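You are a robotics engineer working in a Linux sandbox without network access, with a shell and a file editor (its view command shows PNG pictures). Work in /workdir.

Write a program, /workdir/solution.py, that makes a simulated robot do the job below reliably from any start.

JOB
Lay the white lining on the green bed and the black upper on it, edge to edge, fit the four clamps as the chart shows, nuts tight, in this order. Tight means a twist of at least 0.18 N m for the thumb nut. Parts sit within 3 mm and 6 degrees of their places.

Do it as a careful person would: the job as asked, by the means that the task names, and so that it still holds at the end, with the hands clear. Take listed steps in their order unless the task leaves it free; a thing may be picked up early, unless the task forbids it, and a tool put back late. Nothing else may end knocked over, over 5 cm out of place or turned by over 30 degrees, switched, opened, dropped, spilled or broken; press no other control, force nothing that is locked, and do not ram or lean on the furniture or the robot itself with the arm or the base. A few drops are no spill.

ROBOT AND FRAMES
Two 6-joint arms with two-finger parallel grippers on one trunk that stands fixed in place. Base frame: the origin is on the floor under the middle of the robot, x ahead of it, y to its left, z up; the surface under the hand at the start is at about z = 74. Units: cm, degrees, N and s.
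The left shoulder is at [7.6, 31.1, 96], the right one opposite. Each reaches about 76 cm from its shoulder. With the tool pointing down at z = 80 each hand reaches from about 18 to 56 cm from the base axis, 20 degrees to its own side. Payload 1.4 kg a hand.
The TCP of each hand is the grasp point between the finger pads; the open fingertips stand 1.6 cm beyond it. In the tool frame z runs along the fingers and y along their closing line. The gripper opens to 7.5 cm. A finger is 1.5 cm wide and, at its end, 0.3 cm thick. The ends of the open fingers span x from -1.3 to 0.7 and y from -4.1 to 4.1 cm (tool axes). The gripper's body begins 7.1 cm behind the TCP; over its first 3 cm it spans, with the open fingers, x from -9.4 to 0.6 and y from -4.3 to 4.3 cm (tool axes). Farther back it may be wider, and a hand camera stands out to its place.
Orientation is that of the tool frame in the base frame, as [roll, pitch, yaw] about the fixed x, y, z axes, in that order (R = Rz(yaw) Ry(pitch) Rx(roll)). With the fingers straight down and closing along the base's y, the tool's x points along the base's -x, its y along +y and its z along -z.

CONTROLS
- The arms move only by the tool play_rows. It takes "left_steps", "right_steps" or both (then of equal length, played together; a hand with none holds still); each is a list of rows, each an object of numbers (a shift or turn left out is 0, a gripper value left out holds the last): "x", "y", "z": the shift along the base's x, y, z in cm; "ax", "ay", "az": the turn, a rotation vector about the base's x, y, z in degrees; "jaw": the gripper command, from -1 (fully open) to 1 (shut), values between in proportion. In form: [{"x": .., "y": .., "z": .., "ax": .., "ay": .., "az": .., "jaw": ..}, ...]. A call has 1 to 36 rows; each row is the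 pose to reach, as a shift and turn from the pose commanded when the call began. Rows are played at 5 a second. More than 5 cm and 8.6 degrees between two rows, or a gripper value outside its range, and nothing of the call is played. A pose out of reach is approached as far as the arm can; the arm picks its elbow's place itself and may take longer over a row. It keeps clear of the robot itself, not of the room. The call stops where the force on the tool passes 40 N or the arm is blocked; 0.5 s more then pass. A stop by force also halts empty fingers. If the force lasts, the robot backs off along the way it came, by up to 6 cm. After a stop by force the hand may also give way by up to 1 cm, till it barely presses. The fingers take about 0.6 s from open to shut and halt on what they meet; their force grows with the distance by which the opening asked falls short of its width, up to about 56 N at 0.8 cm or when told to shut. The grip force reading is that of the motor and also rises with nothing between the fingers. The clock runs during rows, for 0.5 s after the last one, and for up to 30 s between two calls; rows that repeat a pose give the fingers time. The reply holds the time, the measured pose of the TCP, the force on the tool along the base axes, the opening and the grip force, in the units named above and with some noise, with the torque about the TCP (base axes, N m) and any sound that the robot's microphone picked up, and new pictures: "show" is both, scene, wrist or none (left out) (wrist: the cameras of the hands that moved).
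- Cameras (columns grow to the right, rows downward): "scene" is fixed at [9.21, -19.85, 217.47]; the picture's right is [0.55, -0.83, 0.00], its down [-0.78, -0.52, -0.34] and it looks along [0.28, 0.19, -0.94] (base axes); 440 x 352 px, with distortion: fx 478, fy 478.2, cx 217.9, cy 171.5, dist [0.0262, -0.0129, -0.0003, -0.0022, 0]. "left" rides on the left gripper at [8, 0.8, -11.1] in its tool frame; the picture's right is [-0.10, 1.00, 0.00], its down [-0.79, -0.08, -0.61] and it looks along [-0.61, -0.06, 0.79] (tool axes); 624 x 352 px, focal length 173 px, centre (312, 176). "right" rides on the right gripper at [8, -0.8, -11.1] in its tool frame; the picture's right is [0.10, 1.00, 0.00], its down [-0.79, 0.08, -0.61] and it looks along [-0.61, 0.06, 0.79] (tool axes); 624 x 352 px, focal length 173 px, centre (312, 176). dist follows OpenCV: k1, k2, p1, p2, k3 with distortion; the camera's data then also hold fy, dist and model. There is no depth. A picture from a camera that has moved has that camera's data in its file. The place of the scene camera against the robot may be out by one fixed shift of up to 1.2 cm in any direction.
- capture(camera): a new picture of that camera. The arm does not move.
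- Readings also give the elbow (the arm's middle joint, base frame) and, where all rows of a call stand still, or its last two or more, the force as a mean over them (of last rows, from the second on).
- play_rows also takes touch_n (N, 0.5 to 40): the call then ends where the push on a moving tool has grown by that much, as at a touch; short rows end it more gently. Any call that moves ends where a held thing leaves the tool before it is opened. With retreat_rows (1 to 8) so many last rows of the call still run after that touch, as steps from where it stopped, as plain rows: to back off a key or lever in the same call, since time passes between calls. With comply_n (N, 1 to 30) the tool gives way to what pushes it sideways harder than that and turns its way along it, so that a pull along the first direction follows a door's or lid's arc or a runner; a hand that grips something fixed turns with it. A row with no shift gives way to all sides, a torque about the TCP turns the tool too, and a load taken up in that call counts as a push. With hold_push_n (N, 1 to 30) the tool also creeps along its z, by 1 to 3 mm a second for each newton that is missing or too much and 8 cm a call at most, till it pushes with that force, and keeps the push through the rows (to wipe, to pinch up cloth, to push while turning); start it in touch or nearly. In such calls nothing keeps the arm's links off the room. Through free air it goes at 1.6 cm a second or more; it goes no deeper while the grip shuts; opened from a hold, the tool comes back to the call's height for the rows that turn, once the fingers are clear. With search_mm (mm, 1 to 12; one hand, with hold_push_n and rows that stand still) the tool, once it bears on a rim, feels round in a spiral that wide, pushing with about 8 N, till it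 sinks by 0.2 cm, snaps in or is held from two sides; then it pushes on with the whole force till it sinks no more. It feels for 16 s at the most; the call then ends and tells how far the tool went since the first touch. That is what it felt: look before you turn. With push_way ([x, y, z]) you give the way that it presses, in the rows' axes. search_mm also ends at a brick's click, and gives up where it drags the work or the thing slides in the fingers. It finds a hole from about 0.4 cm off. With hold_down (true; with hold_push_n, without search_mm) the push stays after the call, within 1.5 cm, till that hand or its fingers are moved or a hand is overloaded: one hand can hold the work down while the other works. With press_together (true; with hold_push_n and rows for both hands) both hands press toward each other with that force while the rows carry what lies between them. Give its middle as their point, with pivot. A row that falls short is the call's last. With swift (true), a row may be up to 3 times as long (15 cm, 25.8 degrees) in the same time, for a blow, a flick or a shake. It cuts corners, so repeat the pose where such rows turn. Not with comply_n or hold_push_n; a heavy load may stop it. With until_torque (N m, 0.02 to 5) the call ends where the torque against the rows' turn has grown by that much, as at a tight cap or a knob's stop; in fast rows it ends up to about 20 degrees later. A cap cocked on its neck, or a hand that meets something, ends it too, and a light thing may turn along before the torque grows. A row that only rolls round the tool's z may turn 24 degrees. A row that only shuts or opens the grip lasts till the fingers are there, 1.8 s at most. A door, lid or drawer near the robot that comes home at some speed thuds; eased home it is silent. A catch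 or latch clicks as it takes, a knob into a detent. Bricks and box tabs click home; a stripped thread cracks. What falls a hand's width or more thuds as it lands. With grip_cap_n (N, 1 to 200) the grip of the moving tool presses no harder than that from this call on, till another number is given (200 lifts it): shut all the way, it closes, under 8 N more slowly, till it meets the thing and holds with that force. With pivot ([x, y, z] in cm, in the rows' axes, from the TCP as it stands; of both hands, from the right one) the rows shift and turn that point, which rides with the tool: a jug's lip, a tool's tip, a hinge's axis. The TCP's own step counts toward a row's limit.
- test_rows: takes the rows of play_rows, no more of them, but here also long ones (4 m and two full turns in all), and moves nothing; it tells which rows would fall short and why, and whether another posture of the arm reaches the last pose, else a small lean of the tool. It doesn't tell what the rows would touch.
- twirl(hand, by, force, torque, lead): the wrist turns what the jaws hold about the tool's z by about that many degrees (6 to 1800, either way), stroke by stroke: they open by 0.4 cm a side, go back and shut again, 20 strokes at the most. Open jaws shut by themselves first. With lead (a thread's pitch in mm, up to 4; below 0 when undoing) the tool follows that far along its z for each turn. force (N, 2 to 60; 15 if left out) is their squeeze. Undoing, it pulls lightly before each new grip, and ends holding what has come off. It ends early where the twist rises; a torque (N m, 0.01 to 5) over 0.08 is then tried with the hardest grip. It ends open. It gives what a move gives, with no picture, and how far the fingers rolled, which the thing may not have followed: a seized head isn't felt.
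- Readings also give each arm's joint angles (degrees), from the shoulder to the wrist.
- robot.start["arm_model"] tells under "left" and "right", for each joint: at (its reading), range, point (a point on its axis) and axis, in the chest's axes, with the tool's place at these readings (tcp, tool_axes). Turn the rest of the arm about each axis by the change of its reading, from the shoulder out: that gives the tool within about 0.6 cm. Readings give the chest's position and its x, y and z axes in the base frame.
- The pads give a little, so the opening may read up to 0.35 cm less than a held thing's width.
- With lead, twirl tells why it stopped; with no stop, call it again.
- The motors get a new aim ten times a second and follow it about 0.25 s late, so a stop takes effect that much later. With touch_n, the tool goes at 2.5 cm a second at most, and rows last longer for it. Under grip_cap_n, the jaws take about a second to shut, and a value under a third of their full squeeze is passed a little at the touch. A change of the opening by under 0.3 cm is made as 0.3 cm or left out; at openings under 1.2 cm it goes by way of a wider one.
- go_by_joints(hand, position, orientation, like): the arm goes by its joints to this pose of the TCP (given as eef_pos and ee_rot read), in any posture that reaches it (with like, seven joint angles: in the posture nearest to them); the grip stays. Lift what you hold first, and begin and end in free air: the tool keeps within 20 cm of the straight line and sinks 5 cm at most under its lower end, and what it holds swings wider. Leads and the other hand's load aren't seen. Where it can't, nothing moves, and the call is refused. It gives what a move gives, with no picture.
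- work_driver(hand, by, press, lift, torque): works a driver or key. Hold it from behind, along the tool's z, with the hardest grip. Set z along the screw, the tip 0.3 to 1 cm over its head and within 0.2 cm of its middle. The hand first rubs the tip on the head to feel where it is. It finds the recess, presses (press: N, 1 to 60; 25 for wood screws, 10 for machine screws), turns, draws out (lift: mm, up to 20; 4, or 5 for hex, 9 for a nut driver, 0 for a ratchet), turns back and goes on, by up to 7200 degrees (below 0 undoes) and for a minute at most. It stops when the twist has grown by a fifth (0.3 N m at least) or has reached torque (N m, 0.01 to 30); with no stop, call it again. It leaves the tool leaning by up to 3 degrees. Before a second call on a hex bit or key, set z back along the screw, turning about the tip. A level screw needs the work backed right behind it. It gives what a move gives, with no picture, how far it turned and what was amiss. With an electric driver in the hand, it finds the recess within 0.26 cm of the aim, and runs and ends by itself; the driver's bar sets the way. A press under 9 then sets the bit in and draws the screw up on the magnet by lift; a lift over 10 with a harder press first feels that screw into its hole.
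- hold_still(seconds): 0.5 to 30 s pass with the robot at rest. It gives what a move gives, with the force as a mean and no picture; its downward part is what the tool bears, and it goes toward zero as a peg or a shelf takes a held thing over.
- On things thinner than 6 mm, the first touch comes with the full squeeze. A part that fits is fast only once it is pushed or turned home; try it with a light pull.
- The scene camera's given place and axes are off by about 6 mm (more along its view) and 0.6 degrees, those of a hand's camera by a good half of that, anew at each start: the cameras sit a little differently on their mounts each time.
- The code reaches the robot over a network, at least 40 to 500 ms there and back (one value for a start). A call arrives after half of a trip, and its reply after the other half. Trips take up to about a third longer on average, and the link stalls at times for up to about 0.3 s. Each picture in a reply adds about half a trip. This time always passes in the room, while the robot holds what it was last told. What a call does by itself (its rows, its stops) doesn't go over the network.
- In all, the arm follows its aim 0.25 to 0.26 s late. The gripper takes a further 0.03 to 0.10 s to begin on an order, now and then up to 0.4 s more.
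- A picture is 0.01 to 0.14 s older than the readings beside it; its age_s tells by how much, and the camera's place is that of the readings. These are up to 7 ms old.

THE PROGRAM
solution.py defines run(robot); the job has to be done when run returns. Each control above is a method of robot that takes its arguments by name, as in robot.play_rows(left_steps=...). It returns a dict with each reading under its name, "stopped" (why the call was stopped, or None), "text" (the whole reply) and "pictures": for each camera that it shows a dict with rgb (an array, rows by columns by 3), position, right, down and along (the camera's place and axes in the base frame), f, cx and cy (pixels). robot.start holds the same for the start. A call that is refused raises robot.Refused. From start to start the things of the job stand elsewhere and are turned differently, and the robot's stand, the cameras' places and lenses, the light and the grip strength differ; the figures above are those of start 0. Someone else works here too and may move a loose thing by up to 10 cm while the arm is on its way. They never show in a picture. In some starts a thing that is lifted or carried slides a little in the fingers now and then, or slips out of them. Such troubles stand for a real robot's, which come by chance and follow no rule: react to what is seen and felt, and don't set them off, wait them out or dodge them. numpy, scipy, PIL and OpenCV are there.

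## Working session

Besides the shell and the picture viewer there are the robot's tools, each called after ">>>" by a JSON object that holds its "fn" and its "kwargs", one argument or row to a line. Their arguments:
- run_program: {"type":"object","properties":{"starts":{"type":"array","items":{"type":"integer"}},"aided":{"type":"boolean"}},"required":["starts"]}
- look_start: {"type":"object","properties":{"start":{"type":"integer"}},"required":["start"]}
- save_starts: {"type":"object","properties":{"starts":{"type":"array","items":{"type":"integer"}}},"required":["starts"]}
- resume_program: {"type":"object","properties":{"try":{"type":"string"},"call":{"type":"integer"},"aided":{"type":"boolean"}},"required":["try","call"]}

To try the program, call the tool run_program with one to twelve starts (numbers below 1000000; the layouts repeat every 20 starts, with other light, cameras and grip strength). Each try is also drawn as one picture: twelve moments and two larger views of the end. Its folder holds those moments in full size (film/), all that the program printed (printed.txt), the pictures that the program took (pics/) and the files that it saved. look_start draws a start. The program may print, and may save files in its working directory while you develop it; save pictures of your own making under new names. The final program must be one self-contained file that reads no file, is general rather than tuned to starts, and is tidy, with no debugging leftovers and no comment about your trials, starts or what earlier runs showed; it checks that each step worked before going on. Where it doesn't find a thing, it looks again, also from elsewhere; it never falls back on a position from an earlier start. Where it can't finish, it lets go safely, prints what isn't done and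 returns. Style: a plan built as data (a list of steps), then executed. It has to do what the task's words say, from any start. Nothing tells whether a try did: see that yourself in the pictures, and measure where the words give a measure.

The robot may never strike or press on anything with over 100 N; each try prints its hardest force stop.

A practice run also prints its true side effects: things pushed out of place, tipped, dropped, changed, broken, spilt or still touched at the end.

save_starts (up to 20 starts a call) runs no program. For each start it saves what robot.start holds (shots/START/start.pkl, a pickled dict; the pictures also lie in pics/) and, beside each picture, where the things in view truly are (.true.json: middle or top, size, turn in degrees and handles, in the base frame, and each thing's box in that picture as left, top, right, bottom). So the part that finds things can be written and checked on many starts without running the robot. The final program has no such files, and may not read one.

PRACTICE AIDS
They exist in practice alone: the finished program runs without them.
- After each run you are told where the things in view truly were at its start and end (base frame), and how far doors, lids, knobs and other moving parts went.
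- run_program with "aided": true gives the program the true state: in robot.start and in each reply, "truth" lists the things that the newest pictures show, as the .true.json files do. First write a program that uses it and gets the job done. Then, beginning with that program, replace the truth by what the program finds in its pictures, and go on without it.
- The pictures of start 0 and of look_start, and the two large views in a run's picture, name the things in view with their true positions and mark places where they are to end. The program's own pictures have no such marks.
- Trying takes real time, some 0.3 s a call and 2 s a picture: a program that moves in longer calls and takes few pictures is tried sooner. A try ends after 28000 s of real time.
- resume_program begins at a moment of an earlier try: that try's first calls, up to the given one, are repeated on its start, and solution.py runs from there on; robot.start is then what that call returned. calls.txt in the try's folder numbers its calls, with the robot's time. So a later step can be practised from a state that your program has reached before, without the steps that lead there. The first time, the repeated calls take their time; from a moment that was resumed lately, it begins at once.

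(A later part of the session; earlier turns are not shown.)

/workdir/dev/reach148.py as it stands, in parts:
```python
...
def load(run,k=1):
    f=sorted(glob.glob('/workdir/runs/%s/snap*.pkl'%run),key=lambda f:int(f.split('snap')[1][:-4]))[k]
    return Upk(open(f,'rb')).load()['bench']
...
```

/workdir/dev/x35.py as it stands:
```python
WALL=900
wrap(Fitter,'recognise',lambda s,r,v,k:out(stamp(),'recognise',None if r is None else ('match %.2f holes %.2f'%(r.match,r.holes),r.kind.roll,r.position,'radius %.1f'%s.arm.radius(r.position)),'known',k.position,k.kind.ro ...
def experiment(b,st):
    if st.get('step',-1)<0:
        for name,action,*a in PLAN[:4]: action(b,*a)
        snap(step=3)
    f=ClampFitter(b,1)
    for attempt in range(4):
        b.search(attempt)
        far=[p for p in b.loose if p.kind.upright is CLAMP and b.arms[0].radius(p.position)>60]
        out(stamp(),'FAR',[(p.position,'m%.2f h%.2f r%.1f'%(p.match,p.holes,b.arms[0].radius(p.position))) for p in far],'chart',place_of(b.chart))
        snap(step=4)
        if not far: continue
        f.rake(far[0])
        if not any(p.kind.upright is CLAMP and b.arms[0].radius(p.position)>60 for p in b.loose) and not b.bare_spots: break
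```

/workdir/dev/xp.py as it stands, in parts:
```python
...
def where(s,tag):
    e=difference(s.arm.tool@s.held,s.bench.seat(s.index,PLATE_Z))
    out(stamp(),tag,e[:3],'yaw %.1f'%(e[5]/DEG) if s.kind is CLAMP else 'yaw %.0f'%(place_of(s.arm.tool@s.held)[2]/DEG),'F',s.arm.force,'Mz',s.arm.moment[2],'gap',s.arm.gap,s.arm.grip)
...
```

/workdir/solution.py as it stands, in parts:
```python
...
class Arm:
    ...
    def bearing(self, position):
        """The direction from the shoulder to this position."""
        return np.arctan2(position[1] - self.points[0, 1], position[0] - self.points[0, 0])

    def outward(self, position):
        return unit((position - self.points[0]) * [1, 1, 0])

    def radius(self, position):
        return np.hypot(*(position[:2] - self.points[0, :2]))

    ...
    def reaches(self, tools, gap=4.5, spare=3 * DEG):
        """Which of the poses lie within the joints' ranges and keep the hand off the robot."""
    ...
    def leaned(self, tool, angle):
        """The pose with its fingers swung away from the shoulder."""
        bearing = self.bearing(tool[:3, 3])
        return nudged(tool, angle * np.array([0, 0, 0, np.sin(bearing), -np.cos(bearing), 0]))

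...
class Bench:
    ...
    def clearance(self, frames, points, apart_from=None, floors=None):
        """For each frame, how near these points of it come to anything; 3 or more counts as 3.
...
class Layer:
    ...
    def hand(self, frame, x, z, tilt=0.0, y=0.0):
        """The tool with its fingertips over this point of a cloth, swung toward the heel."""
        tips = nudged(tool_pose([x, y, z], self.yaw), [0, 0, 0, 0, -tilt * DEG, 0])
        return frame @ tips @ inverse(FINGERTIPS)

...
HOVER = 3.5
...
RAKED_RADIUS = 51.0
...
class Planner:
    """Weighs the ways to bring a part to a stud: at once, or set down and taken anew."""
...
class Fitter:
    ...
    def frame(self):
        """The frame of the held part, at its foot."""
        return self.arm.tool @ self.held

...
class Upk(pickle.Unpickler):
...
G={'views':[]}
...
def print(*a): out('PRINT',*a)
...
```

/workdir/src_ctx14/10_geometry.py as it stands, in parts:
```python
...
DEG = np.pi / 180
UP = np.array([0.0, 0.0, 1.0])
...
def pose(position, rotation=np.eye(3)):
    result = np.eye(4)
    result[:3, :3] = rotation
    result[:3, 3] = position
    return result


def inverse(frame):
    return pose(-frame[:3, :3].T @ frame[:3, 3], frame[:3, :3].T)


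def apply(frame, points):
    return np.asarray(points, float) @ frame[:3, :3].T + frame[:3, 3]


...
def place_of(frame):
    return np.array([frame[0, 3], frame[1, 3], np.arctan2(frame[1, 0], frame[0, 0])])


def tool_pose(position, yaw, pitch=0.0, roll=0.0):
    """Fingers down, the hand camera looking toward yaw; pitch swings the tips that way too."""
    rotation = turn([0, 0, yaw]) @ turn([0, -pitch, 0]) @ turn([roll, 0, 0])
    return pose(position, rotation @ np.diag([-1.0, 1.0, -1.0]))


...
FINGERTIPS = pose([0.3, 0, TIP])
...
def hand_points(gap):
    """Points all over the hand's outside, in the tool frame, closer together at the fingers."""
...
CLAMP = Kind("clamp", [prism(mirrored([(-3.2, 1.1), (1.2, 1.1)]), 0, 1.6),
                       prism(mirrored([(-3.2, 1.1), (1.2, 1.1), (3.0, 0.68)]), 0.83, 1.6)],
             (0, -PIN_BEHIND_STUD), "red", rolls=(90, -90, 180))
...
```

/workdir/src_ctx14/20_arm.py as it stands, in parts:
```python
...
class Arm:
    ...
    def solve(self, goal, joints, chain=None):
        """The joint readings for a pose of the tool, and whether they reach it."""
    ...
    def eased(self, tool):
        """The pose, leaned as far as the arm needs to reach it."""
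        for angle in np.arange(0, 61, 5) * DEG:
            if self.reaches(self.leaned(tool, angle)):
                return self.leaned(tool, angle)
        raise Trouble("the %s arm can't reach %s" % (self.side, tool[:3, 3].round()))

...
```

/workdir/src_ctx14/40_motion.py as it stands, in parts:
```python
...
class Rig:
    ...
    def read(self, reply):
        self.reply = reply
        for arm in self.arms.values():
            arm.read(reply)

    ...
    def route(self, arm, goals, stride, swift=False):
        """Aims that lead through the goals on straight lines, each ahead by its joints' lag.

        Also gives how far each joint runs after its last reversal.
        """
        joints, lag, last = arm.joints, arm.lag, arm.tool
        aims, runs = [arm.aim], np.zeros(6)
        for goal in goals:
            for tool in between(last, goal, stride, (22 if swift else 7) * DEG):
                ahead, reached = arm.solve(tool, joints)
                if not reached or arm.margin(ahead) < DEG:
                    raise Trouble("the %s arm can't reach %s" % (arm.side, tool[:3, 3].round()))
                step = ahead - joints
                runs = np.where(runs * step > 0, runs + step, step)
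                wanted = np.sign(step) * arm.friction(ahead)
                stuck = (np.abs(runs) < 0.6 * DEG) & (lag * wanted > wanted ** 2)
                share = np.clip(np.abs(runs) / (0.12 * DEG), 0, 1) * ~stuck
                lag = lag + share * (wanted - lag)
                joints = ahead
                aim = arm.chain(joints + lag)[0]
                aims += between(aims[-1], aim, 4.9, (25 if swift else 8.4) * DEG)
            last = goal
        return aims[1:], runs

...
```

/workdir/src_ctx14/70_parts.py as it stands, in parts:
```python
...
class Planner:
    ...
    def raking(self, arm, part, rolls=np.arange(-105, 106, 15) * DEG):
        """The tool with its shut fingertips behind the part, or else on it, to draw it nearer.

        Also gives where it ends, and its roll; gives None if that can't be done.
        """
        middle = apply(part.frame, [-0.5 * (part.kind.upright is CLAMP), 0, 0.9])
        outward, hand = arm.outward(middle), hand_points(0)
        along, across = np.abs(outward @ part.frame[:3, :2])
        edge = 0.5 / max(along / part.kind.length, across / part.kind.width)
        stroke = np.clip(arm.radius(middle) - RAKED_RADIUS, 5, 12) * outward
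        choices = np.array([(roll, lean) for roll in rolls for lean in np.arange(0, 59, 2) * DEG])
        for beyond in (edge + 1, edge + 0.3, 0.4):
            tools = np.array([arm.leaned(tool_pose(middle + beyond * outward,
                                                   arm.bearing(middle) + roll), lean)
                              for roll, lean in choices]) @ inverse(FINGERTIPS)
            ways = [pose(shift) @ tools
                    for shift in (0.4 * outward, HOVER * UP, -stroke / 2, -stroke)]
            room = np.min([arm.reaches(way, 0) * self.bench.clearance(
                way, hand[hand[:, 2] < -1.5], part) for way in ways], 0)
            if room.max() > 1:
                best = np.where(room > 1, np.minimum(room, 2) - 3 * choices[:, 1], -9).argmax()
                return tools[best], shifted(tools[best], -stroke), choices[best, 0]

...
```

```bash
cd /workdir && cat > /tmp/rk2.py <<'E'
import sys,time;sys.path.insert(0,'/workdir')
import importlib;S=importlib.import_module("solution")
from solution import *
from builtins import print
S.G['robot']=None
b=Upk(open('/workdir/runs/084_start223/snap17.pkl','rb')).load()['bench'];S.G['bench']=b
a=b.arms[0];pl=Planner(b,CLAMP,1)
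part=max((p for p in b.loose if p.kind is CLAMP),key=lambda p:a.radius(p.position))
arm=a
middle = apply(part.frame, [-0.5, 0, 0.9]);outward, hand = arm.outward(middle), hand_points(0)
along, across = np.abs(outward @ part.frame[:3, :2])
edge = 0.5 / max(along / part.kind.length, across / part.kind.width)
print('r',arm.radius(middle),'edge',edge,'yaw',place_of(part.frame)[2]/DEG)
stroke = np.clip(arm.radius(middle) - RAKED_RADIUS, 5, 12) * outward
leans=np.arange(40,76,2)
for beyond in (edge+1,edge+.3,0.4):
  print('beyond',beyond,'\n     ',' '.join('%5d'%l for l in leans))
  for roll in range(-120,121,15):
    row=''
    for lean in leans:
        t=arm.leaned(tool_pose(middle + beyond * outward,arm.bearing(middle) + roll*DEG), lean*DEG)@inverse(FINGERTIPS)
        ways=np.array([pose(s)@t for s in (0.4 * outward, HOVER * UP, -stroke / 2, -stroke)])
        r=arm.reaches(ways,0);c=b.clearance(ways,hand[hand[:, 2] < -1.5], part)
        row+=' %5s'%(('%.1f'%c.min()) if r.all() else ''.join('.x'[int(not k)] for k in r))
    print('%5d'%roll,row)
print(hand_points(0)[hand_points(0)[:,2]>-6].round(1).tolist())
E
python3 /tmp/rk2.py; sed -n 170,182p src/10_geometry.py
```

```text
r 70.36914477151875 edge 1.131247299538411 yaw 80.66440812326996
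beyond 2.131247299538411 
         40    42    44    46    48    50    52    54    56    58    60    62    64    66    68    70    72    74
 -120   xxxx  xxxx  xxxx  xxxx  xxxx  xxxx  xxxx  xxxx  xxxx  xxxx  xxxx  xxxx  xxxx  xxxx  xxxx  xxxx  xxxx  xxxx
 -105   xx..  xx..  xx..  xx..  x...  -3.5  -3.5  -3.5  -3.5  -3.5  -3.5  -3.4  -3.4  -3.4  -3.4  -3.4  -3.4  -3.4
  -90   xx..  xx..  xx..  xx..  xx..  xx..  x...  -2.9  -2.9  -2.8  -2.8  -2.8  -2.8  -2.8  -2.8  -2.8  -2.8  -2.8
  -75   xx..  xx..  xx..  xx..  xx..  xx..  xx..  x...  -3.4  -3.4  -3.4  -3.4  -3.4  -3.4  -3.4  -3.4  -3.4  -3.4
  -60   xx..  xx..  xx..  xx..  xx..  xx..  xx..  xx..  x...  -3.6  -3.6  -3.6  -3.6  -3.6  -3.6  -3.6  -3.6  -3.5
  -45   xx..  xx..  xx..  xx..  xx..  xx..  xx..  xx..  xx..  x...  -3.0  -3.0  -3.0  -3.0  -3.0  -3.0  -3.0  -3.3
  -30   xxx.  xx..  xx..  xx..  xx..  xx..  xx..  xx..  xx..  xx..  x...  -1.8  -1.8  -2.2  -2.8  -3.3  -3.9  -4.5
  -15   xxx.  xx..  xx..  xx..  xx..  xx..  xx..  xx..  xx..  xx..  x...  -1.5  -2.1  -2.7  -3.3  -3.9  -4.4  -5.0
    0   xxx.  xxx.  xx..  xx..  xx..  xx..  xx..  xx..  xx..  xx..  x...  -1.4  -2.0  -2.6  -3.2  -3.7  -4.3  -4.9
   15   xxx.  xx..  xx..  xx..  xx..  xx..  xx..  xx..  xx..  xx..  x...  -1.5  -2.1  -2.7  -3.3  -3.9  -4.4  -5.0
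   30   xxx.  xx..  xx..  xx..  xx..  xx..  xx..  xx..  xx..  xx..  x...  -1.0  -1.6  -2.2  -2.8  -3.3  -3.9  -4.5
   45   xx..  xx..  xx..  xx..  xx..  xx..  xx..  xx..  xx..  x...  -1.0  -1.0  -1.0  -1.1  -1.6  -2.2  -2.7  -3.3
   60   xx..  xx..  xx..  xx..  xx..  xx..  xx..  xx..  x...  x...  -1.3  -1.4  -1.6  -1.7  -1.9  -2.1  -1.9  -1.6
   75   xx..  xx..  xx..  xx..  xx..  xx..  xx..  x...  x...  -1.7  -1.7  -1.7  -1.7  -1.8  -1.9  -1.7  -1.7  -1.9
   90   xx..  xx..  xx..  xx..  xx..  xx..  x...  -2.1  -2.1  -2.1  -2.1  -2.1  -2.0  -2.0  -2.0  -2.0  -2.0  -2.1
  105   xx..  xx..  xx..  xx..  xx..  x...  -2.0  -1.8  -1.8  -1.8  -1.8  -1.8  -1.8  -2.0  -2.3  -2.7  -3.1  -3.4
  120   xxxx  xxxx  xxxx  xxxx  xxxx  xxxx  xxxx  xxxx  xxxx  xxxx  xxxx  xxxx  xxxx  xxxx  xxxx  xxxx  xxxx  xxxx
beyond 1.4312472995384111 
         40    42    44    46    48    50    52    54    56    58    60    62    64    66    68    70    72    74
 -120   xxxx  xxxx  xxxx  xxxx  xxxx  xxxx  xxxx  xxxx  xxxx  xxxx  xxxx  xxxx  xxxx  xxxx  xxxx  xxxx  xxxx  xxxx
 -105   xx..  xx..  xx..  x...  -3.5  -3.5  -3.5  -3.5  -3.4  -3.4  -3.4  -3.4  -3.4  -3.4  -3.4  -3.4  -3.4  -3.4
  -90   xx..  xx..  xx..  xx..  x...  -2.8  -2.8  -2.8  -2.8  -2.8  -2.8  -2.8  -2.8  -2.8  -2.8  -2.8  -2.8  -2.8
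  -75   xx..  xx..  xx..  xx..  xx..  xx..  x...  -3.4  -3.4  -3.4  -3.4  -3.4  -3.4  -3.4  -3.4  -3.4  -3.4  -3.4
  -60   xx..  xx..  xx..  xx..  xx..  xx..  xx..  x...  -3.6  -3.6  -3.6  -3.6  -3.5  -3.5  -3.5  -3.5  -3.5  -3.5
  -45   xx..  xx..  xx..  xx..  xx..  xx..  xx..  xx..  x...  -3.0  -3.0  -3.0  -3.0  -3.0  -3.0  -3.0  -3.0  -3.3
  -30   xx..  xx..  xx..  xx..  xx..  xx..  xx..  xx..  x...  -1.8  -1.8  -1.8  -1.7  -2.2  -2.8  -3.3  -3.9  -4.5
  -15   xx..  xx..  xx..  xx..  xx..  xx..  xx..  xx..  xx..  x...  -0.9  -1.5  -2.1  -2.7  -3.3  -3.9  -4.4  -5.0
    0   xxx.  xx..  xx..  xx..  xx..  xx..  xx..  xx..  xx..  x...  -0.8  -1.4  -2.0  -2.6  -3.2  -3.7  -4.3  -4.9
   15   xxx.  xx..  xx..  xx..  xx..  xx..  xx..  xx..  xx..  x...  -0.9  -1.5  -2.1  -2.7  -3.3  -3.9  -4.4  -5.0
   30   xx..  xx..  xx..  xx..  xx..  xx..  xx..  xx..  xx..  x...  -0.4  -1.0  -1.6  -2.2  -2.8  -3.3  -3.9  -4.5
   45   xx..  xx..  xx..  xx..  xx..  xx..  xx..  xx..  x...  -0.5  -0.7  -0.9  -1.0  -1.1  -1.6  -2.2  -2.7  -3.3
   60   xx..  xx..  xx..  xx..  xx..  xx..  xx..  x...  -1.0  -1.0  -1.0  -1.0  -1.0  -1.1  -1.3  -1.5  -1.7  -1.6
   75   xx..  xx..  xx..  xx..  xx..  xx..  x...  -1.4  -1.4  -1.4  -1.5  -1.6  -1.7  -1.7  -1.7  -1.7  -1.7  -1.7
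   90   xx..  xx..  xx..  xx..  xx..  x...  -1.6  -1.6  -1.5  -1.5  -1.5  -1.5  -1.5  -1.6  -1.6  -1.7  -1.8  -1.9
  105   xx..  xx..  xx..  x...  x...  -1.8  -1.8  -1.8  -1.7  -1.6  -1.5  -1.4  -1.6  -2.0  -2.3  -2.7  -3.1  -3.4
  120   xxxx  xxxx  xxxx  xxxx  xxxx  xxxx  xxxx  xxxx  xxxx  xxxx  xxxx  xxxx  xxxx  xxxx  xxxx  xxxx  xxxx  xxxx
beyond 0.4 
         40    42    44    46    48    50    52    54    56    58    60    62    64    66    68    70    72    74
 -120   xxxx  xxxx  xxxx  xxxx  xxxx  xxxx  xxxx  xxxx  xxxx  xxxx  xxxx  xxxx  xxxx  xxxx  xxxx  xxxx  xxxx  xxxx
 -105   xx..  x...  -3.5  -3.4  -3.4  -3.4  -3.4  -3.4  -3.4  -3.4  -3.4  -3.4  -3.4  -3.4  -3.4  -3.4  -3.4  -3.4
  -90   xx..  xx..  xx..  x...  -2.8  -2.8  -2.8  -2.8  -2.8  -2.8  -2.8  -2.8  -2.8  -2.8  -2.8  -2.8  -2.8  -2.8
  -75   xx..  xx..  xx..  xx..  x...  -3.4  -3.4  -3.4  -3.4  -3.4  -3.4  -3.2  -3.1  -3.2  -3.3  -3.3  -3.3  -3.3
  -60   xx..  xx..  xx..  xx..  xx..  x...  -3.6  -3.5  -3.5  -3.5  -3.5  -3.5  -3.5  -3.5  -3.5  -3.5  -3.5  -3.5
  -45   xx..  xx..  xx..  xx..  xx..  xx..  x...  -3.0  -3.0  -3.0  -3.0  -3.0  -3.0  -3.0  -3.0  -2.9  -2.9  -3.3
  -30   xx..  xx..  xx..  xx..  xx..  xx..  xx..  x...  -1.8  -1.7  -1.7  -1.7  -1.7  -2.2  -2.8  -3.3  -3.9  -4.5
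  -15   xx..  xx..  xx..  xx..  xx..  xx..  xx..  x...  -0.6  -0.3  -0.9  -1.5  -2.1  -2.7  -3.3  -3.9  -4.4  -5.0
    0   xx..  xx..  xx..  xx..  xx..  xx..  xx..  x...  -0.8  -0.3  -0.8  -1.4  -2.0  -2.6  -3.2  -3.7  -4.3  -4.9
   15   xx..  xx..  xx..  xx..  xx..  xx..  xx..  x...  -0.6  -0.3  -0.9  -1.5  -2.1  -2.7  -3.3  -3.9  -4.4  -5.0
   30   xx..  xx..  xx..  xx..  xx..  xx..  xx..  x...   0.5   0.2  -0.4  -1.0  -1.6  -2.2  -2.8  -3.3  -3.9  -4.5
   45   xx..  xx..  xx..  xx..  xx..  xx..  x...   0.0   0.0   0.0   0.1  -0.0  -0.5  -1.1  -1.6  -2.2  -2.7  -3.3
   60   xx..  xx..  xx..  xx..  xx..  xx..  -1.0  -1.0  -1.0  -1.0  -1.0  -1.0  -0.9  -0.9  -0.9  -0.9  -1.0  -1.6
   75   xx..  xx..  xx..  xx..  xx..  -1.4  -1.4  -1.3  -1.3  -1.3  -1.3  -1.3  -1.4  -1.4  -1.4  -1.4  -1.4  -1.6
   90   xx..  xx..  xx..  x...  -1.3  -1.3  -1.3  -1.3  -1.3  -1.3  -1.3  -1.2  -1.2  -1.2  -1.2  -1.2  -1.2  -1.2
  105   xx..  xx..  x...  -1.6  -1.5  -1.4  -1.4  -1.4  -1.4  -1.3  -1.3  -1.3  -1.6  -2.0  -2.3  -2.7  -3.1  -3.4
  120   xxxx  xxxx  xxxx  xxxx  xxxx  xxxx  xxxx  xxxx  xxxx  xxxx  xxxx  xxxx  xxxx  xxxx  xxxx  xxxx  xxxx  xxxx
[[0.7, 2.7, -5.4], [0.7, 0.8, -1.2], [0.7, 0.8, -1.2], [0.7, 0.6, -0.3], [0.7, 0.4, 0.7], [0.7, 0.3, 1.6], [0.7, 0.3, 1.6], [0.1, 0.3, 1.6], [-0.6, 0.3, 1.5], [-0.6, 0.3, 1.5], [-1.3, 0.5, 0.7], [-2.0, 0.6, -0.1], [-2.7, 0.8, -0.9], [-3.3, 1.0, -1.7], [-4.0, 1.1, -2.5], [-4.7, 1.3, -3.3], [-4.7, 1.3, -3.3], [-7.2, 2.0, -4.4], [-9.6, 2.7, -5.4], [0.7, -2.7, -5.4], [0.7, -0.8, -1.2], [0.7, -0.8, -1.2], [0.7, -0.6, -0.3], [0.7, -0.4, 0.7], [0.7, -0.3, 1.6], [0.7, -0.3, 1.6], [0.1, -0.3, 1.6], [-0.6, -0.3, 1.5], [-0.6, -0.3, 1.5], [-1.3, -0.5, 0.7], [-2.0, -0.6, -0.1], [-2.7, -0.8, -0.9], [-3.3, -1.0, -1.7], [-4.0, -1.1, -2.5], [-4.7, -1.3, -3.3],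 [-4.7, -1.3, -3.3], [-7.2, -2.0, -4.4], [-9.6, -2.7, -5.4]]
def hand_points(gap):
    """Points all over the hand's outside, in the tool frame, closer together at the fingers."""
    finger = np.array([(0.7, 2.7, -5.4), (0.7, 0.75, -1.2), (0.7, 0.3, 1.65), (-0.6, 0.3, 1.5),
                       (-4.7, 1.3, -3.3), (-9.6, 2.7, -5.4)]) + [0, gap / 2, 0]
    edges = [np.linspace(*finger[k:k + 2], count) for k, count in enumerate((2, 4, 3, 7, 3))]
    body = [(-9.4, 4.6, -7), (0.6, 4.6, -7), (-9, 4.6, -12), (-12.5, 4, -15.5), (-12.5, 4, -22),
            (10.3, 1.8, -12.3), (8.8, 1.8, -10.8), (9.6, 0, -11.5), (5, 2, -9)]
    half = np.vstack(edges + [body])
    return np.vstack([half, half * [1, -1, 1]])


class Kind:
    """The shape of a clamp or a nut: convex solids on z = 0, round the hole for the stud.
```

```bash
cd /workdir && python3 - <<'E'
def sub(p,a,b):
    s=open(p).read();assert s.count(a)==1,(p,a);open(p,'w').write(s.replace(a,b))
sub('src/40_motion.py','''        Also gives how far each joint runs after its last reversal.
        """''','''        The tool leans where the way is too far off. Also gives how far each joint runs after its
        last reversal.
        """''')
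sub('src/40_motion.py','''                ahead, reached = arm.solve(tool, joints)
                if not reached or''','''                ahead, reached = arm.solve(tool, joints)
                if not reached:
                    ahead, reached = arm.solve(arm.eased(tool), joints)
                if not reached or''')
sub('src/70_parts.py','''        choices = np.array([(roll, lean) for roll in rolls for lean in np.arange(0, 59, 2) * DEG])
        for beyond in (edge + 1, edge + 0.3, 0.4):
            tools = np.array([arm.leaned(tool_pose(middle + beyond * outward,
                                                   arm.bearing(middle) + roll), lean)
                              for roll, lean in choices]) @ inverse(FINGERTIPS)
            ways = [pose(shift) @ tools
                    for shift in (0.4 * outward, HOVER * UP, -stroke / 2, -stroke)]
''','''        choices = np.array([(roll, lean) for roll in rolls for lean in np.arange(0, 63, 2) * DEG])
        at_middle = np.array([arm.leaned(tool_pose(middle, arm.bearing(middle) + roll), lean)
                              for roll, lean in choices]) @ inverse(FINGERTIPS)
        end = max(part.kind.length / 2 - 1.5, 0) * part.frame[:3, 0]
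        behind = [(edge + beyond) * outward for beyond in (1, 0.3)]
        on_top = [beyond * outward + way * end + 0.5 * UP
                  for beyond in (0.4, -0.3) for way in (0, -1, 1)]
        for spot in behind + on_top:
            tools = pose(spot) @ at_middle
            ways = [pose(shift) @ tools
                    for shift in (0.4 * outward, HOVER * UP, -stroke / 2, -stroke)]
''')
E
sed -i 's/f=ClampFitter(b,1)$/f=ClampFitter(b,1);f.planner=f.planners[0]/' dev/x35.py
python3 build.py 99 dev/harness.py dev/xc.py dev/xp.py dev/xk.py dev/x35.py; time python3 /tmp/rk.py | grep -v "^ \[\|links"; rm -f out.txt
```

```text
084_start223 pallet [42.47 -0.63  0.03] shoulder [ 6.02 30.01 91.91] base [-0.4  -1.64 -0.42] [-0.07 -0.9   0.78] zero [-0.2   0.41 -0.07  1.61  2.45 -1.14]
  r 68.5 ('lean 48 roll 45 beyond 0.3', array([-8., 81., 35., 15., 84., 43.]))
  r 69.0 ('lean 50 roll 30 beyond 0.3', array([-7., 82., 32., 15., 85., 28.]))
  r 69.5 ('lean 50 roll 30 beyond -0.1', array([-6., 82., 32., 15., 86., 29.]))
  r 70.0 ('lean 54 roll 45 beyond 0.7', array([-10.,  84.,  34.,   8.,  83.,  42.]))
  r 70.5 ('lean 54 roll 45 beyond -0.0', array([-10.,  82.,  36.,   7.,  83.,  42.]))
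  r 71.0 None
  r 71.5 None
  r 72.0 None
  r 72.5 None
  r 73.0 None
084_start203 pallet [42.48 -0.82  0.02] shoulder [ 5.98 30.   91.91] base [-0.16 -1.42 -0.51] [-0.09 -0.88  0.32] zero [-0.08  0.51 -0.33  1.79  2.45 -0.85]
  r 67.6 ('lean 48 roll 30 beyond 0.6', array([-7., 78., 40., 13., 85., 28.]))
  r 68.1 ('lean 48 roll 30 beyond 0.6', array([-7., 80., 34., 16., 85., 28.]))
  r 68.6 ('lean 50 roll 30 beyond 0.6', array([-7., 80., 37., 12., 85., 28.]))
  r 69.1 ('lean 48 roll 45 beyond 0.0', array([-9., 82., 32., 17., 83., 42.]))
  r 69.6 ('lean 50 roll 45 beyond 0.0', array([-9., 82., 35., 13., 83., 42.]))
  r 70.1 ('lean 52 roll 45 beyond 0.0', array([-9., 81., 36.,  9., 83., 42.]))
  r 70.6 ('lean 56 roll 45 beyond 0.0', array([-9., 80., 43.,  0., 83., 42.]))
  r 71.1 ('lean 52 roll 45 beyond -0.7', array([-9., 83., 32., 11., 83., 42.]))
  r 71.6 None
  r 72.1 None
real	0m5.938s
user	0m5.880s
sys	0m0.247s
```

```bash
cd /workdir && python3 - <<'E'
def sub(p,a,b):
    s=open(p).read();assert s.count(a)==1,(p,a);open(p,'w').write(s.replace(a,b))
sub('src/70_parts.py','''        for spot in behind + on_top:
''','''        for least, spot in itertools.product((1, 0.5), behind + on_top):
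''')
sub('src/70_parts.py','''            if room.max() > 1:
                best = np.where(room > 1, np.minimum(room, 2) - 3 * choices[:, 1], -9).argmax()
''','''            if room.max() > least:
                best = np.where(room > least, np.minimum(room, 2) - 3 * choices[:, 1], -9).argmax()
''')
E
python3 build.py 99 dev/harness.py dev/xc.py dev/xp.py dev/xk.py dev/x35.py; time python3 /tmp/rk.py | grep -v "^ \[\|links"; rm -f out.txt
```

```text
084_start223 pallet [42.47 -0.63  0.03] shoulder [ 6.02 30.01 91.91] base [-0.4  -1.64 -0.42] [-0.07 -0.9   0.78] zero [-0.2   0.41 -0.07  1.61  2.45 -1.14]
  r 68.5 ('lean 48 roll 45 beyond 0.3', array([-8., 81., 35., 15., 84., 43.]))
  r 69.0 ('lean 50 roll 30 beyond 0.3', array([-7., 82., 32., 15., 85., 28.]))
  r 69.5 ('lean 50 roll 30 beyond -0.1', array([-6., 82., 32., 15., 86., 29.]))
  r 70.0 ('lean 54 roll 45 beyond 0.7', array([-10.,  84.,  34.,   8.,  83.,  42.]))
  r 70.5 ('lean 54 roll 45 beyond -0.0', array([-10.,  82.,  36.,   7.,  83.,  42.]))
  r 71.0 ('lean 54 roll 30 beyond -0.4', array([-7., 84., 32.,  9., 85., 29.]))
  r 71.5 None
  r 72.0 None
  r 72.5 None
  r 73.0 None
084_start203 pallet [42.48 -0.82  0.02] shoulder [ 5.98 30.   91.91] base [-0.16 -1.42 -0.51] [-0.09 -0.88  0.32] zero [-0.08  0.51 -0.33  1.79  2.45 -0.85]
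  r 67.6 ('lean 48 roll 30 beyond 0.6', array([-7., 78., 40., 13., 85., 28.]))
  r 68.1 ('lean 48 roll 30 beyond 0.6', array([-7., 80., 34., 16., 85., 28.]))
  r 68.6 ('lean 50 roll 30 beyond 0.6', array([-7., 80., 37., 12., 85., 28.]))
  r 69.1 ('lean 48 roll 45 beyond 0.0', array([-9., 82., 32., 17., 83., 42.]))
  r 69.6 ('lean 50 roll 45 beyond 0.0', array([-9., 82., 35., 13., 83., 42.]))
  r 70.1 ('lean 52 roll 45 beyond 0.0', array([-9., 81., 36.,  9., 83., 42.]))
  r 70.6 ('lean 56 roll 45 beyond 0.0', array([-9., 80., 43.,  0., 83., 42.]))
  r 71.1 ('lean 52 roll 45 beyond -0.7', array([-9., 83., 32., 11., 83., 42.]))
  r 71.6 ('lean 56 roll 45 beyond 0.0', array([-9., 85., 32.,  6., 83., 42.]))
  r 72.1 ('lean 56 roll 45 beyond -0.7', array([-9., 84., 35.,  5., 83., 42.]))
real	0m8.722s
user	0m8.496s
sys	0m0.394s
```

>>> {"fn": "run_program", "kwargs": {
  "starts": [223,203,23,43],
  "aided": true
}}

```text
start 223: the program ran to its end; ended at 117 s after 34 calls; force stops 0; side effects: none; picture: runs/085_start223/film.png
truly, at the start (base frame, cm): junior lining middle [40.2, 31.0, 74.1], its own corners [[48.5, 20.1, 74.1], [48.5, 41.9, 74.1], [30.4, 35.8, 74.1], [30.4, 26.2, 74.1]], 100% lying open; junior upper middle [40.2, -32.0, 74.2], its own corners [[48.5, -42.9, 74.2], [48.5, -21.1, 74.2], [30.4, -27.2, 74.2], [30.4, -36.8, 74.2]], 100% lying open; finger clamp middle [58.0, 8.2, 74.8], turned 61.0 degrees; finger clamp middle [52.8, 32.3, 74.8], turned 101.0 degrees; finger clamp middle [76.4, 34.3, 74.8], turned -61.0 degrees; finger clamp middle [62.8, 34.7, 74.8], turned -92.0 degrees; thumb nut middle [38.6, -46.8, 74.7], turned -60.0 degrees; thumb nut middle [58.1, -18.2, 74.7], turned -63.0 degrees; thumb nut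 middle [59.8, -31.9, 74.7], turned -108.0 degrees; thumb nut middle [54.5, -37.0, 74.7], turned 166.0 degrees; left insole middle [39.3, -53.7, 75.2], turned -90.0 degrees; insole rest middle [39.3, -53.7, 74.5], turned -90.0 degrees; side pad middle [54.5, -53.5, 74.4], turned -90.0 degrees
truly, at the end (base frame, cm): junior lining middle [40.2, 31.0, 74.1], its own corners [[48.5, 20.1, 74.1], [48.5, 41.9, 74.1], [30.4, 35.8, 74.1], [30.4, 26.2, 74.1]], 100% lying open; junior upper middle [40.2, -32.0, 74.2], its own corners [[48.5, -42.9, 74.2], [48.5, -21.1, 74.2], [30.4, -27.2, 74.2], [30.4, -36.8, 74.2]], 100% lying open; finger clamp middle [58.0, 8.2, 74.8], turned 61.0 degrees; finger clamp middle [52.8, 32.3, 74.8], turned 101.0 degrees; finger clamp middle [74.7, 34.2, 75.1], turned -91.0 degrees; finger clamp middle [61.3, 34.6, 74.8], turned -92.0 degrees; thumb nut middle [38.6, -46.8, 74.7], turned -60.0 degrees; thumb nut middle [58.1, -18.2, 74.7], turned -63.0 degrees; thumb nut middle [59.8, -31.9, 74.7], turned -108.0 degrees; thumb nut middle [54.5, -37.0, 74.7], turned 166.0 degrees; left insole middle [39.3, -53.7, 75.2], turned -90.0 degrees; insole rest middle [39.3, -53.7, 74.5], turned -90.0 degrees; chart middle [72.8, 4.4, 87.3], turned -82.0 degrees; left midsole middle [39.3, -63.5, 74.7], turned -90.0 degrees; side pad middle [54.5, -53.5, 74.4], turned -90.0 degrees; ball pad middle [54.5, -59.0, 74.4], turned -90.0 degrees

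start 203: the program ran to its end; ended at 132 s after 41 calls; force stops 0; side effects: none; picture: runs/085_start203/film.png
truly, at the start (base frame, cm): junior lining middle [40.2, 31.0, 74.1], its own corners [[48.5, 20.1, 74.1], [48.5, 41.9, 74.1], [30.4, 35.8, 74.1], [30.4, 26.2, 74.1]], 100% lying open; junior upper middle [40.2, -32.0, 74.2], its own corners [[48.5, -42.9, 74.2], [48.5, -21.1, 74.2], [30.4, -27.2, 74.2], [30.4, -36.8, 74.2]], 100% lying open; finger clamp middle [58.0, 8.2, 74.8], turned 61.0 degrees; finger clamp middle [52.8, 32.3, 74.8], turned 101.0 degrees; finger clamp middle [76.4, 34.3, 74.8], turned -61.0 degrees; finger clamp middle [62.8, 34.7, 74.8], turned -92.0 degrees; thumb nut middle [38.6, -46.8, 74.7], turned -60.0 degrees; thumb nut middle [58.1, -18.2, 74.7], turned -63.0 degrees; thumb nut middle [59.8, -31.9, 74.7], turned -108.0 degrees; thumb nut middle [54.5, -37.0, 74.7], turned 166.0 degrees
truly, at the end (base frame, cm): junior lining middle [40.2, 31.0, 74.1], its own corners [[48.5, 20.1, 74.1], [48.5, 41.9, 74.1], [30.4, 35.8, 74.1], [30.4, 26.2, 74.1]], 100% lying open; junior upper middle [40.2, -32.0, 74.2], its own corners [[48.5, -42.9, 74.2], [48.5, -21.1, 74.2], [30.4, -27.2, 74.2], [30.4, -36.8, 74.2]], 100% lying open; finger clamp middle [58.0, 8.2, 74.8], turned 61.0 degrees; finger clamp middle [52.8, 32.3, 74.8], turned 101.0 degrees; finger clamp middle [74.9, 34.1, 75.1], turned -97.0 degrees; finger clamp middle [61.1, 34.6, 74.8], turned -92.0 degrees; thumb nut middle [38.6, -46.8, 74.7], turned -60.0 degrees; thumb nut middle [58.1, -18.2, 74.7], turned -63.0 degrees; thumb nut middle [59.8, -31.9, 74.7], turned -108.0 degrees; thumb nut middle [54.5, -37.0, 74.7], turned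 166.0 degrees; left insole middle [39.3, -53.7, 75.2], turned -90.0 degrees; chart middle [73.5, 6.0, 87.3], turned -85.0 degrees; left midsole middle [39.3, -63.5, 74.7], turned -90.0 degrees; side pad middle [54.5, -53.5, 74.4], turned -90.0 degrees; ball pad middle [54.5, -59.0, 74.4], turned -90.0 degrees; left outsole middle [39.3, -74.0, 74.5], turned -90.0 degrees

start 23: the program ran to its end; ended at 77 s after 24 calls; force stops 0; side effects: none; picture: runs/085_start23/film.png
truly, at the start (base frame, cm): junior lining middle [40.2, 31.0, 74.1], its own corners [[48.5, 20.1, 74.1], [48.5, 41.9, 74.1], [30.4, 35.8, 74.1], [30.4, 26.2, 74.1]], 100% lying open; junior upper middle [40.2, -32.0, 74.2], its own corners [[48.5, -42.9, 74.2], [48.5, -21.1, 74.2], [30.4, -27.2, 74.2], [30.4, -36.8, 74.2]], 100% lying open; finger clamp middle [58.0, 8.2, 74.8], turned 61.0 degrees; finger clamp middle [52.8, 32.4, 74.8], turned 101.0 degrees; finger clamp middle [76.4, 34.4, 74.8], turned -61.0 degrees; finger clamp middle [62.8, 34.7, 74.8], turned -92.0 degrees; thumb nut middle [38.6, -46.8, 74.7], turned -60.0 degrees; thumb nut middle [58.1, -18.2, 74.7], turned -63.0 degrees; thumb nut middle [59.8, -31.9, 74.7], turned -108.0 degrees; thumb nut middle [54.5, -37.0, 74.7], turned 166.0 degrees
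truly, at the end (base frame, cm): junior lining middle [40.2, 31.0, 74.1], its own corners [[48.5, 20.1, 74.1], [48.5, 41.9, 74.1], [30.4, 35.8, 74.1], [30.4, 26.2, 74.1]], 100% lying open; junior upper middle [40.2, -32.0, 74.2], its own corners [[48.5, -42.9, 74.2], [48.5, -21.1, 74.2], [30.4, -27.2, 74.2], [30.4, -36.8, 74.2]], 100% lying open; finger clamp middle [58.0, 8.2, 74.8], turned 61.0 degrees; finger clamp middle [52.8, 32.4, 74.8], turned 101.0 degrees; finger clamp middle [66.6, 33.8, 74.8], turned -41.0 degrees; finger clamp middle [62.6, 34.7, 74.8], turned -90.0 degrees; thumb nut middle [38.6, -46.8, 74.7], turned -60.0 degrees; thumb nut middle [58.1, -18.2, 74.7], turned -63.0 degrees; thumb nut middle [59.8, -31.9, 74.7], turned -108.0 degrees; thumb nut middle [54.5, -37.0, 74.7], turned 166.0 degrees; left insole middle [39.4, -53.6, 75.2], turned -90.0 degrees; chart middle [73.5, 6.0, 87.3], turned -85.0 degrees; left midsole middle [39.4, -63.4, 74.7], turned -90.0 degrees; side pad middle [54.5, -53.5, 74.4], turned -90.0 degrees; ball pad middle [54.5, -59.0, 74.4], turned -90.0 degrees; left outsole middle [39.4, -73.9, 74.5], turned -90.0 degrees

start 43: the program ran to its end; ended at 76 s after 24 calls; force stops 0; side effects: none; picture: runs/085_start43/film.png
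truly, at the start (base frame, cm): junior lining middle [40.2, 31.0, 74.1], its own corners [[48.5, 20.1, 74.1], [48.5, 41.9, 74.1], [30.4, 35.8, 74.1], [30.4, 26.2, 74.1]], 100% lying open; junior upper middle [40.2, -32.0, 74.2], its own corners [[48.5, -42.9, 74.2], [48.5, -21.1, 74.2], [30.4, -27.2, 74.2], [30.4, -36.8, 74.2]], 100% lying open; finger clamp middle [58.0, 8.2, 74.8], turned 61.0 degrees; finger clamp middle [52.8, 32.3, 74.8], turned 101.0 degrees; finger clamp middle [76.4, 34.3, 74.8], turned -61.0 degrees; finger clamp middle [62.8, 34.7, 74.8], turned -92.0 degrees; thumb nut middle [38.6, -46.8, 74.7], turned -60.0 degrees; thumb nut middle [58.1, -18.2, 74.7], turned -63.0 degrees; thumb nut middle [59.8, -31.9, 74.7], turned -108.0 degrees; thumb nut middle [54.5, -37.0, 74.7], turned 166.0 degrees; left insole middle [39.3, -53.7, 75.2], turned -90.0 degrees; insole rest middle [39.3, -53.7, 74.5], turned -90.0 degrees; side pad middle [54.5, -53.5, 74.4], turned -90.0 degrees
truly, at the end (base frame, cm): junior lining middle [40.2, 31.0, 74.1], its own corners [[48.5, 20.1, 74.1], [48.5, 41.9, 74.1], [30.4, 35.8, 74.1], [30.4, 26.2, 74.1]], 100% lying open; junior upper middle [40.2, -32.0, 74.2], its own corners [[48.5, -42.9, 74.2], [48.5, -21.1, 74.2], [30.4, -27.2, 74.2], [30.4, -36.8, 74.2]], 100% lying open; finger clamp middle [58.0, 8.2, 74.8], turned 61.0 degrees; finger clamp middle [52.8, 32.3, 74.8], turned 101.0 degrees; finger clamp middle [66.6, 33.4, 74.8], turned -40.0 degrees; finger clamp middle [62.6, 34.7, 74.8], turned -90.0 degrees; thumb nut middle [38.6, -46.8, 74.7], turned -60.0 degrees; thumb nut middle [58.1, -18.2, 74.7], turned -63.0 degrees; thumb nut middle [59.8, -31.9, 74.7], turned -108.0 degrees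; thumb nut middle [54.5, -37.0, 74.7], turned 166.0 degrees; left insole middle [39.3, -53.7, 75.2], turned -90.0 degrees; chart middle [73.5, 6.0, 87.3], turned -85.0 degrees; left midsole middle [39.3, -63.5, 74.7], turned -90.0 degrees; side pad middle [54.5, -53.5, 74.4], turned -90.0 degrees; ball pad middle [54.5, -59.0, 74.4], turned -90.0 degrees; left outsole middle [39.3, -74.0, 74.5], turned -90.0 degrees
```

```bash
cd /workdir; for d in runs/085*; do echo $d; grep -v ' look ' $d/out.txt | cut -c1-230 | tail -14; done
```

```text
runs/085_start203
28 t92 w108 recognise ('match 0.93 holes 0.57', 0, array([75.53, 34.78, 73.99]), 'radius 69.7') known [75.28 34.83 74.  ] 0
28 t92 w108 raking lean 52 roll 45 beyond 0.3
33 t104 w121 RAKE True [33.7  34.79] true [([74.9, 34.1, 75.1], -97.0), ([61.1, 34.6, 74.8], -92.0)]
35 t110 w129 FAR [(array([73.86, 34.9 , 74.  ]), 'm0.81 h-0.12 r68.1'), (array([92.18,  5.52, 74.  ]), 'm0.79 h0.00 r89.6'), (array([89.31,  8.39, 74.  ]), 'm0.63 h0.00 r86.1')] chart [63.34  4.73  0.13]
SNAP 35 t110 w129 {'step': 4}
35 t110 w129 raking lean 48 roll 30 beyond 0.4
37 t120 w139 recognise None known [73.86 34.9  74.  ] 0
37 t120 w139 RAKE True [32.29 34.89] true [([74.9, 34.1, 75.1], -97.0), ([61.1, 34.6, 74.8], -92.0)]
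39 t126 w146 FAR [(array([74.32, 34.58, 74.  ]), 'm0.90 h-0.07 r68.5'), (array([92.18,  5.52, 74.  ]), 'm0.79 h0.00 r89.6'), (array([89.31,  8.39, 74.  ]), 'm0.63 h0.00 r86.1')] chart [63.34  4.73  0.13]
SNAP 39 t126 w146 {'step': 4}
39 t126 w147 raking lean 50 roll 30 beyond 0.5
41 t132 w153 recognise None known [74.32 34.58 74.  ] 0
41 t132 w153 RAKE True [32.74 34.57] true [([74.9, 34.1, 75.1], -97.0), ([61.1, 34.6, 74.8], -92.0)]
END 41 t132 w153
runs/085_start223
SNAP 26 t88 w100 {'step': 4}
26 t88 w101 raking lean 46 roll 45 beyond 0.5
28 t96 w108 recognise None known [73.58 35.23 74.  ] 0
28 t96 w108 RAKE True [32.18 34.91] true [([74.7, 34.2, 75.1], -91.0), ([61.3, 34.6, 74.8], -92.0)]
30 t103 w117 FAR [(array([93.76,  5.71, 74.  ]), 'm0.64 h0.00 r91.0')] chart [63.28  5.7   0.1 ]
SNAP 30 t103 w117 {'step': 4}
30 t103 w118 raking None
30 t103 w118 RAKE False [51.46  4.8 ] true [([74.7, 34.2, 75.1], -91.0), ([61.3, 34.6, 74.8], -92.0)]
32 t111 w125 FAR [(array([73.63, 35.03, 74.  ]), 'm0.93 h-0.08 r67.8'), (array([93.76,  5.71, 74.  ]), 'm0.64 h0.00 r91.0')] chart [63.28  5.7   0.1 ]
SNAP 32 t111 w125 {'step': 4}
32 t111 w125 raking lean 46 roll 45 beyond 0.5
34 t117 w132 recognise ('match 0.58 holes -0.01', 0, array([74.26, 35.2 , 74.  ]), 'radius 68.4') known [73.63 35.03 74.  ] 0
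34 t117 w132 RAKE True [32.23 34.71] true [([74.7, 34.2, 75.1], -91.0), ([61.3, 34.6, 74.8], -92.0)]
END 34 t117 w132
runs/085_start23
SNAP 16 t53 w64 {'step': 3}
17 t56 w68 FAR [(array([76.12, 35.29, 74.  ]), 'm0.97 h0.41 r70.3')] chart [63.29  5.53  0.1 ]
SNAP 17 t56 w68 {'step': 4}
17 t56 w69 raking lean 52 roll 45 beyond -0.2
19 t64 w76 recognise ('match 1.00 holes 0.51', 0, array([75.53, 34.95, 73.99]), 'radius 69.7') known [76.12 35.29 74.  ] 0
19 t64 w76 raking lean 50 roll 45 beyond -0.1
24 t77 w93 RAKE True [34.61 35.11] true [([66.6, 33.8, 74.8], -41.0), ([62.6, 34.7, 74.8], -90.0)]
END 24 t77 w93
runs/085_start43
SNAP 16 t54 w61 {'step': 3}
17 t57 w66 FAR [(array([75.56, 35.23, 74.  ]), 'm1.00 h0.08 r69.8')] chart [63.41  5.44  0.1 ]
SNAP 17 t57 w66 {'step': 4}
17 t57 w66 raking lean 52 roll 45 beyond -0.0
19 t64 w73 recognise ('match 0.91 holes 0.48', 0, array([75.49, 35.01, 73.99]), 'radius 69.7') known [75.56 35.23 74.  ] 0
19 t64 w73 raking lean 50 roll 45 beyond -0.1
24 t76 w90 RAKE True [33.97 35.14] true [([66.6, 33.4, 74.8], -40.0), ([62.6, 34.7, 74.8], -90.0)]
END 24 t76 w90
```

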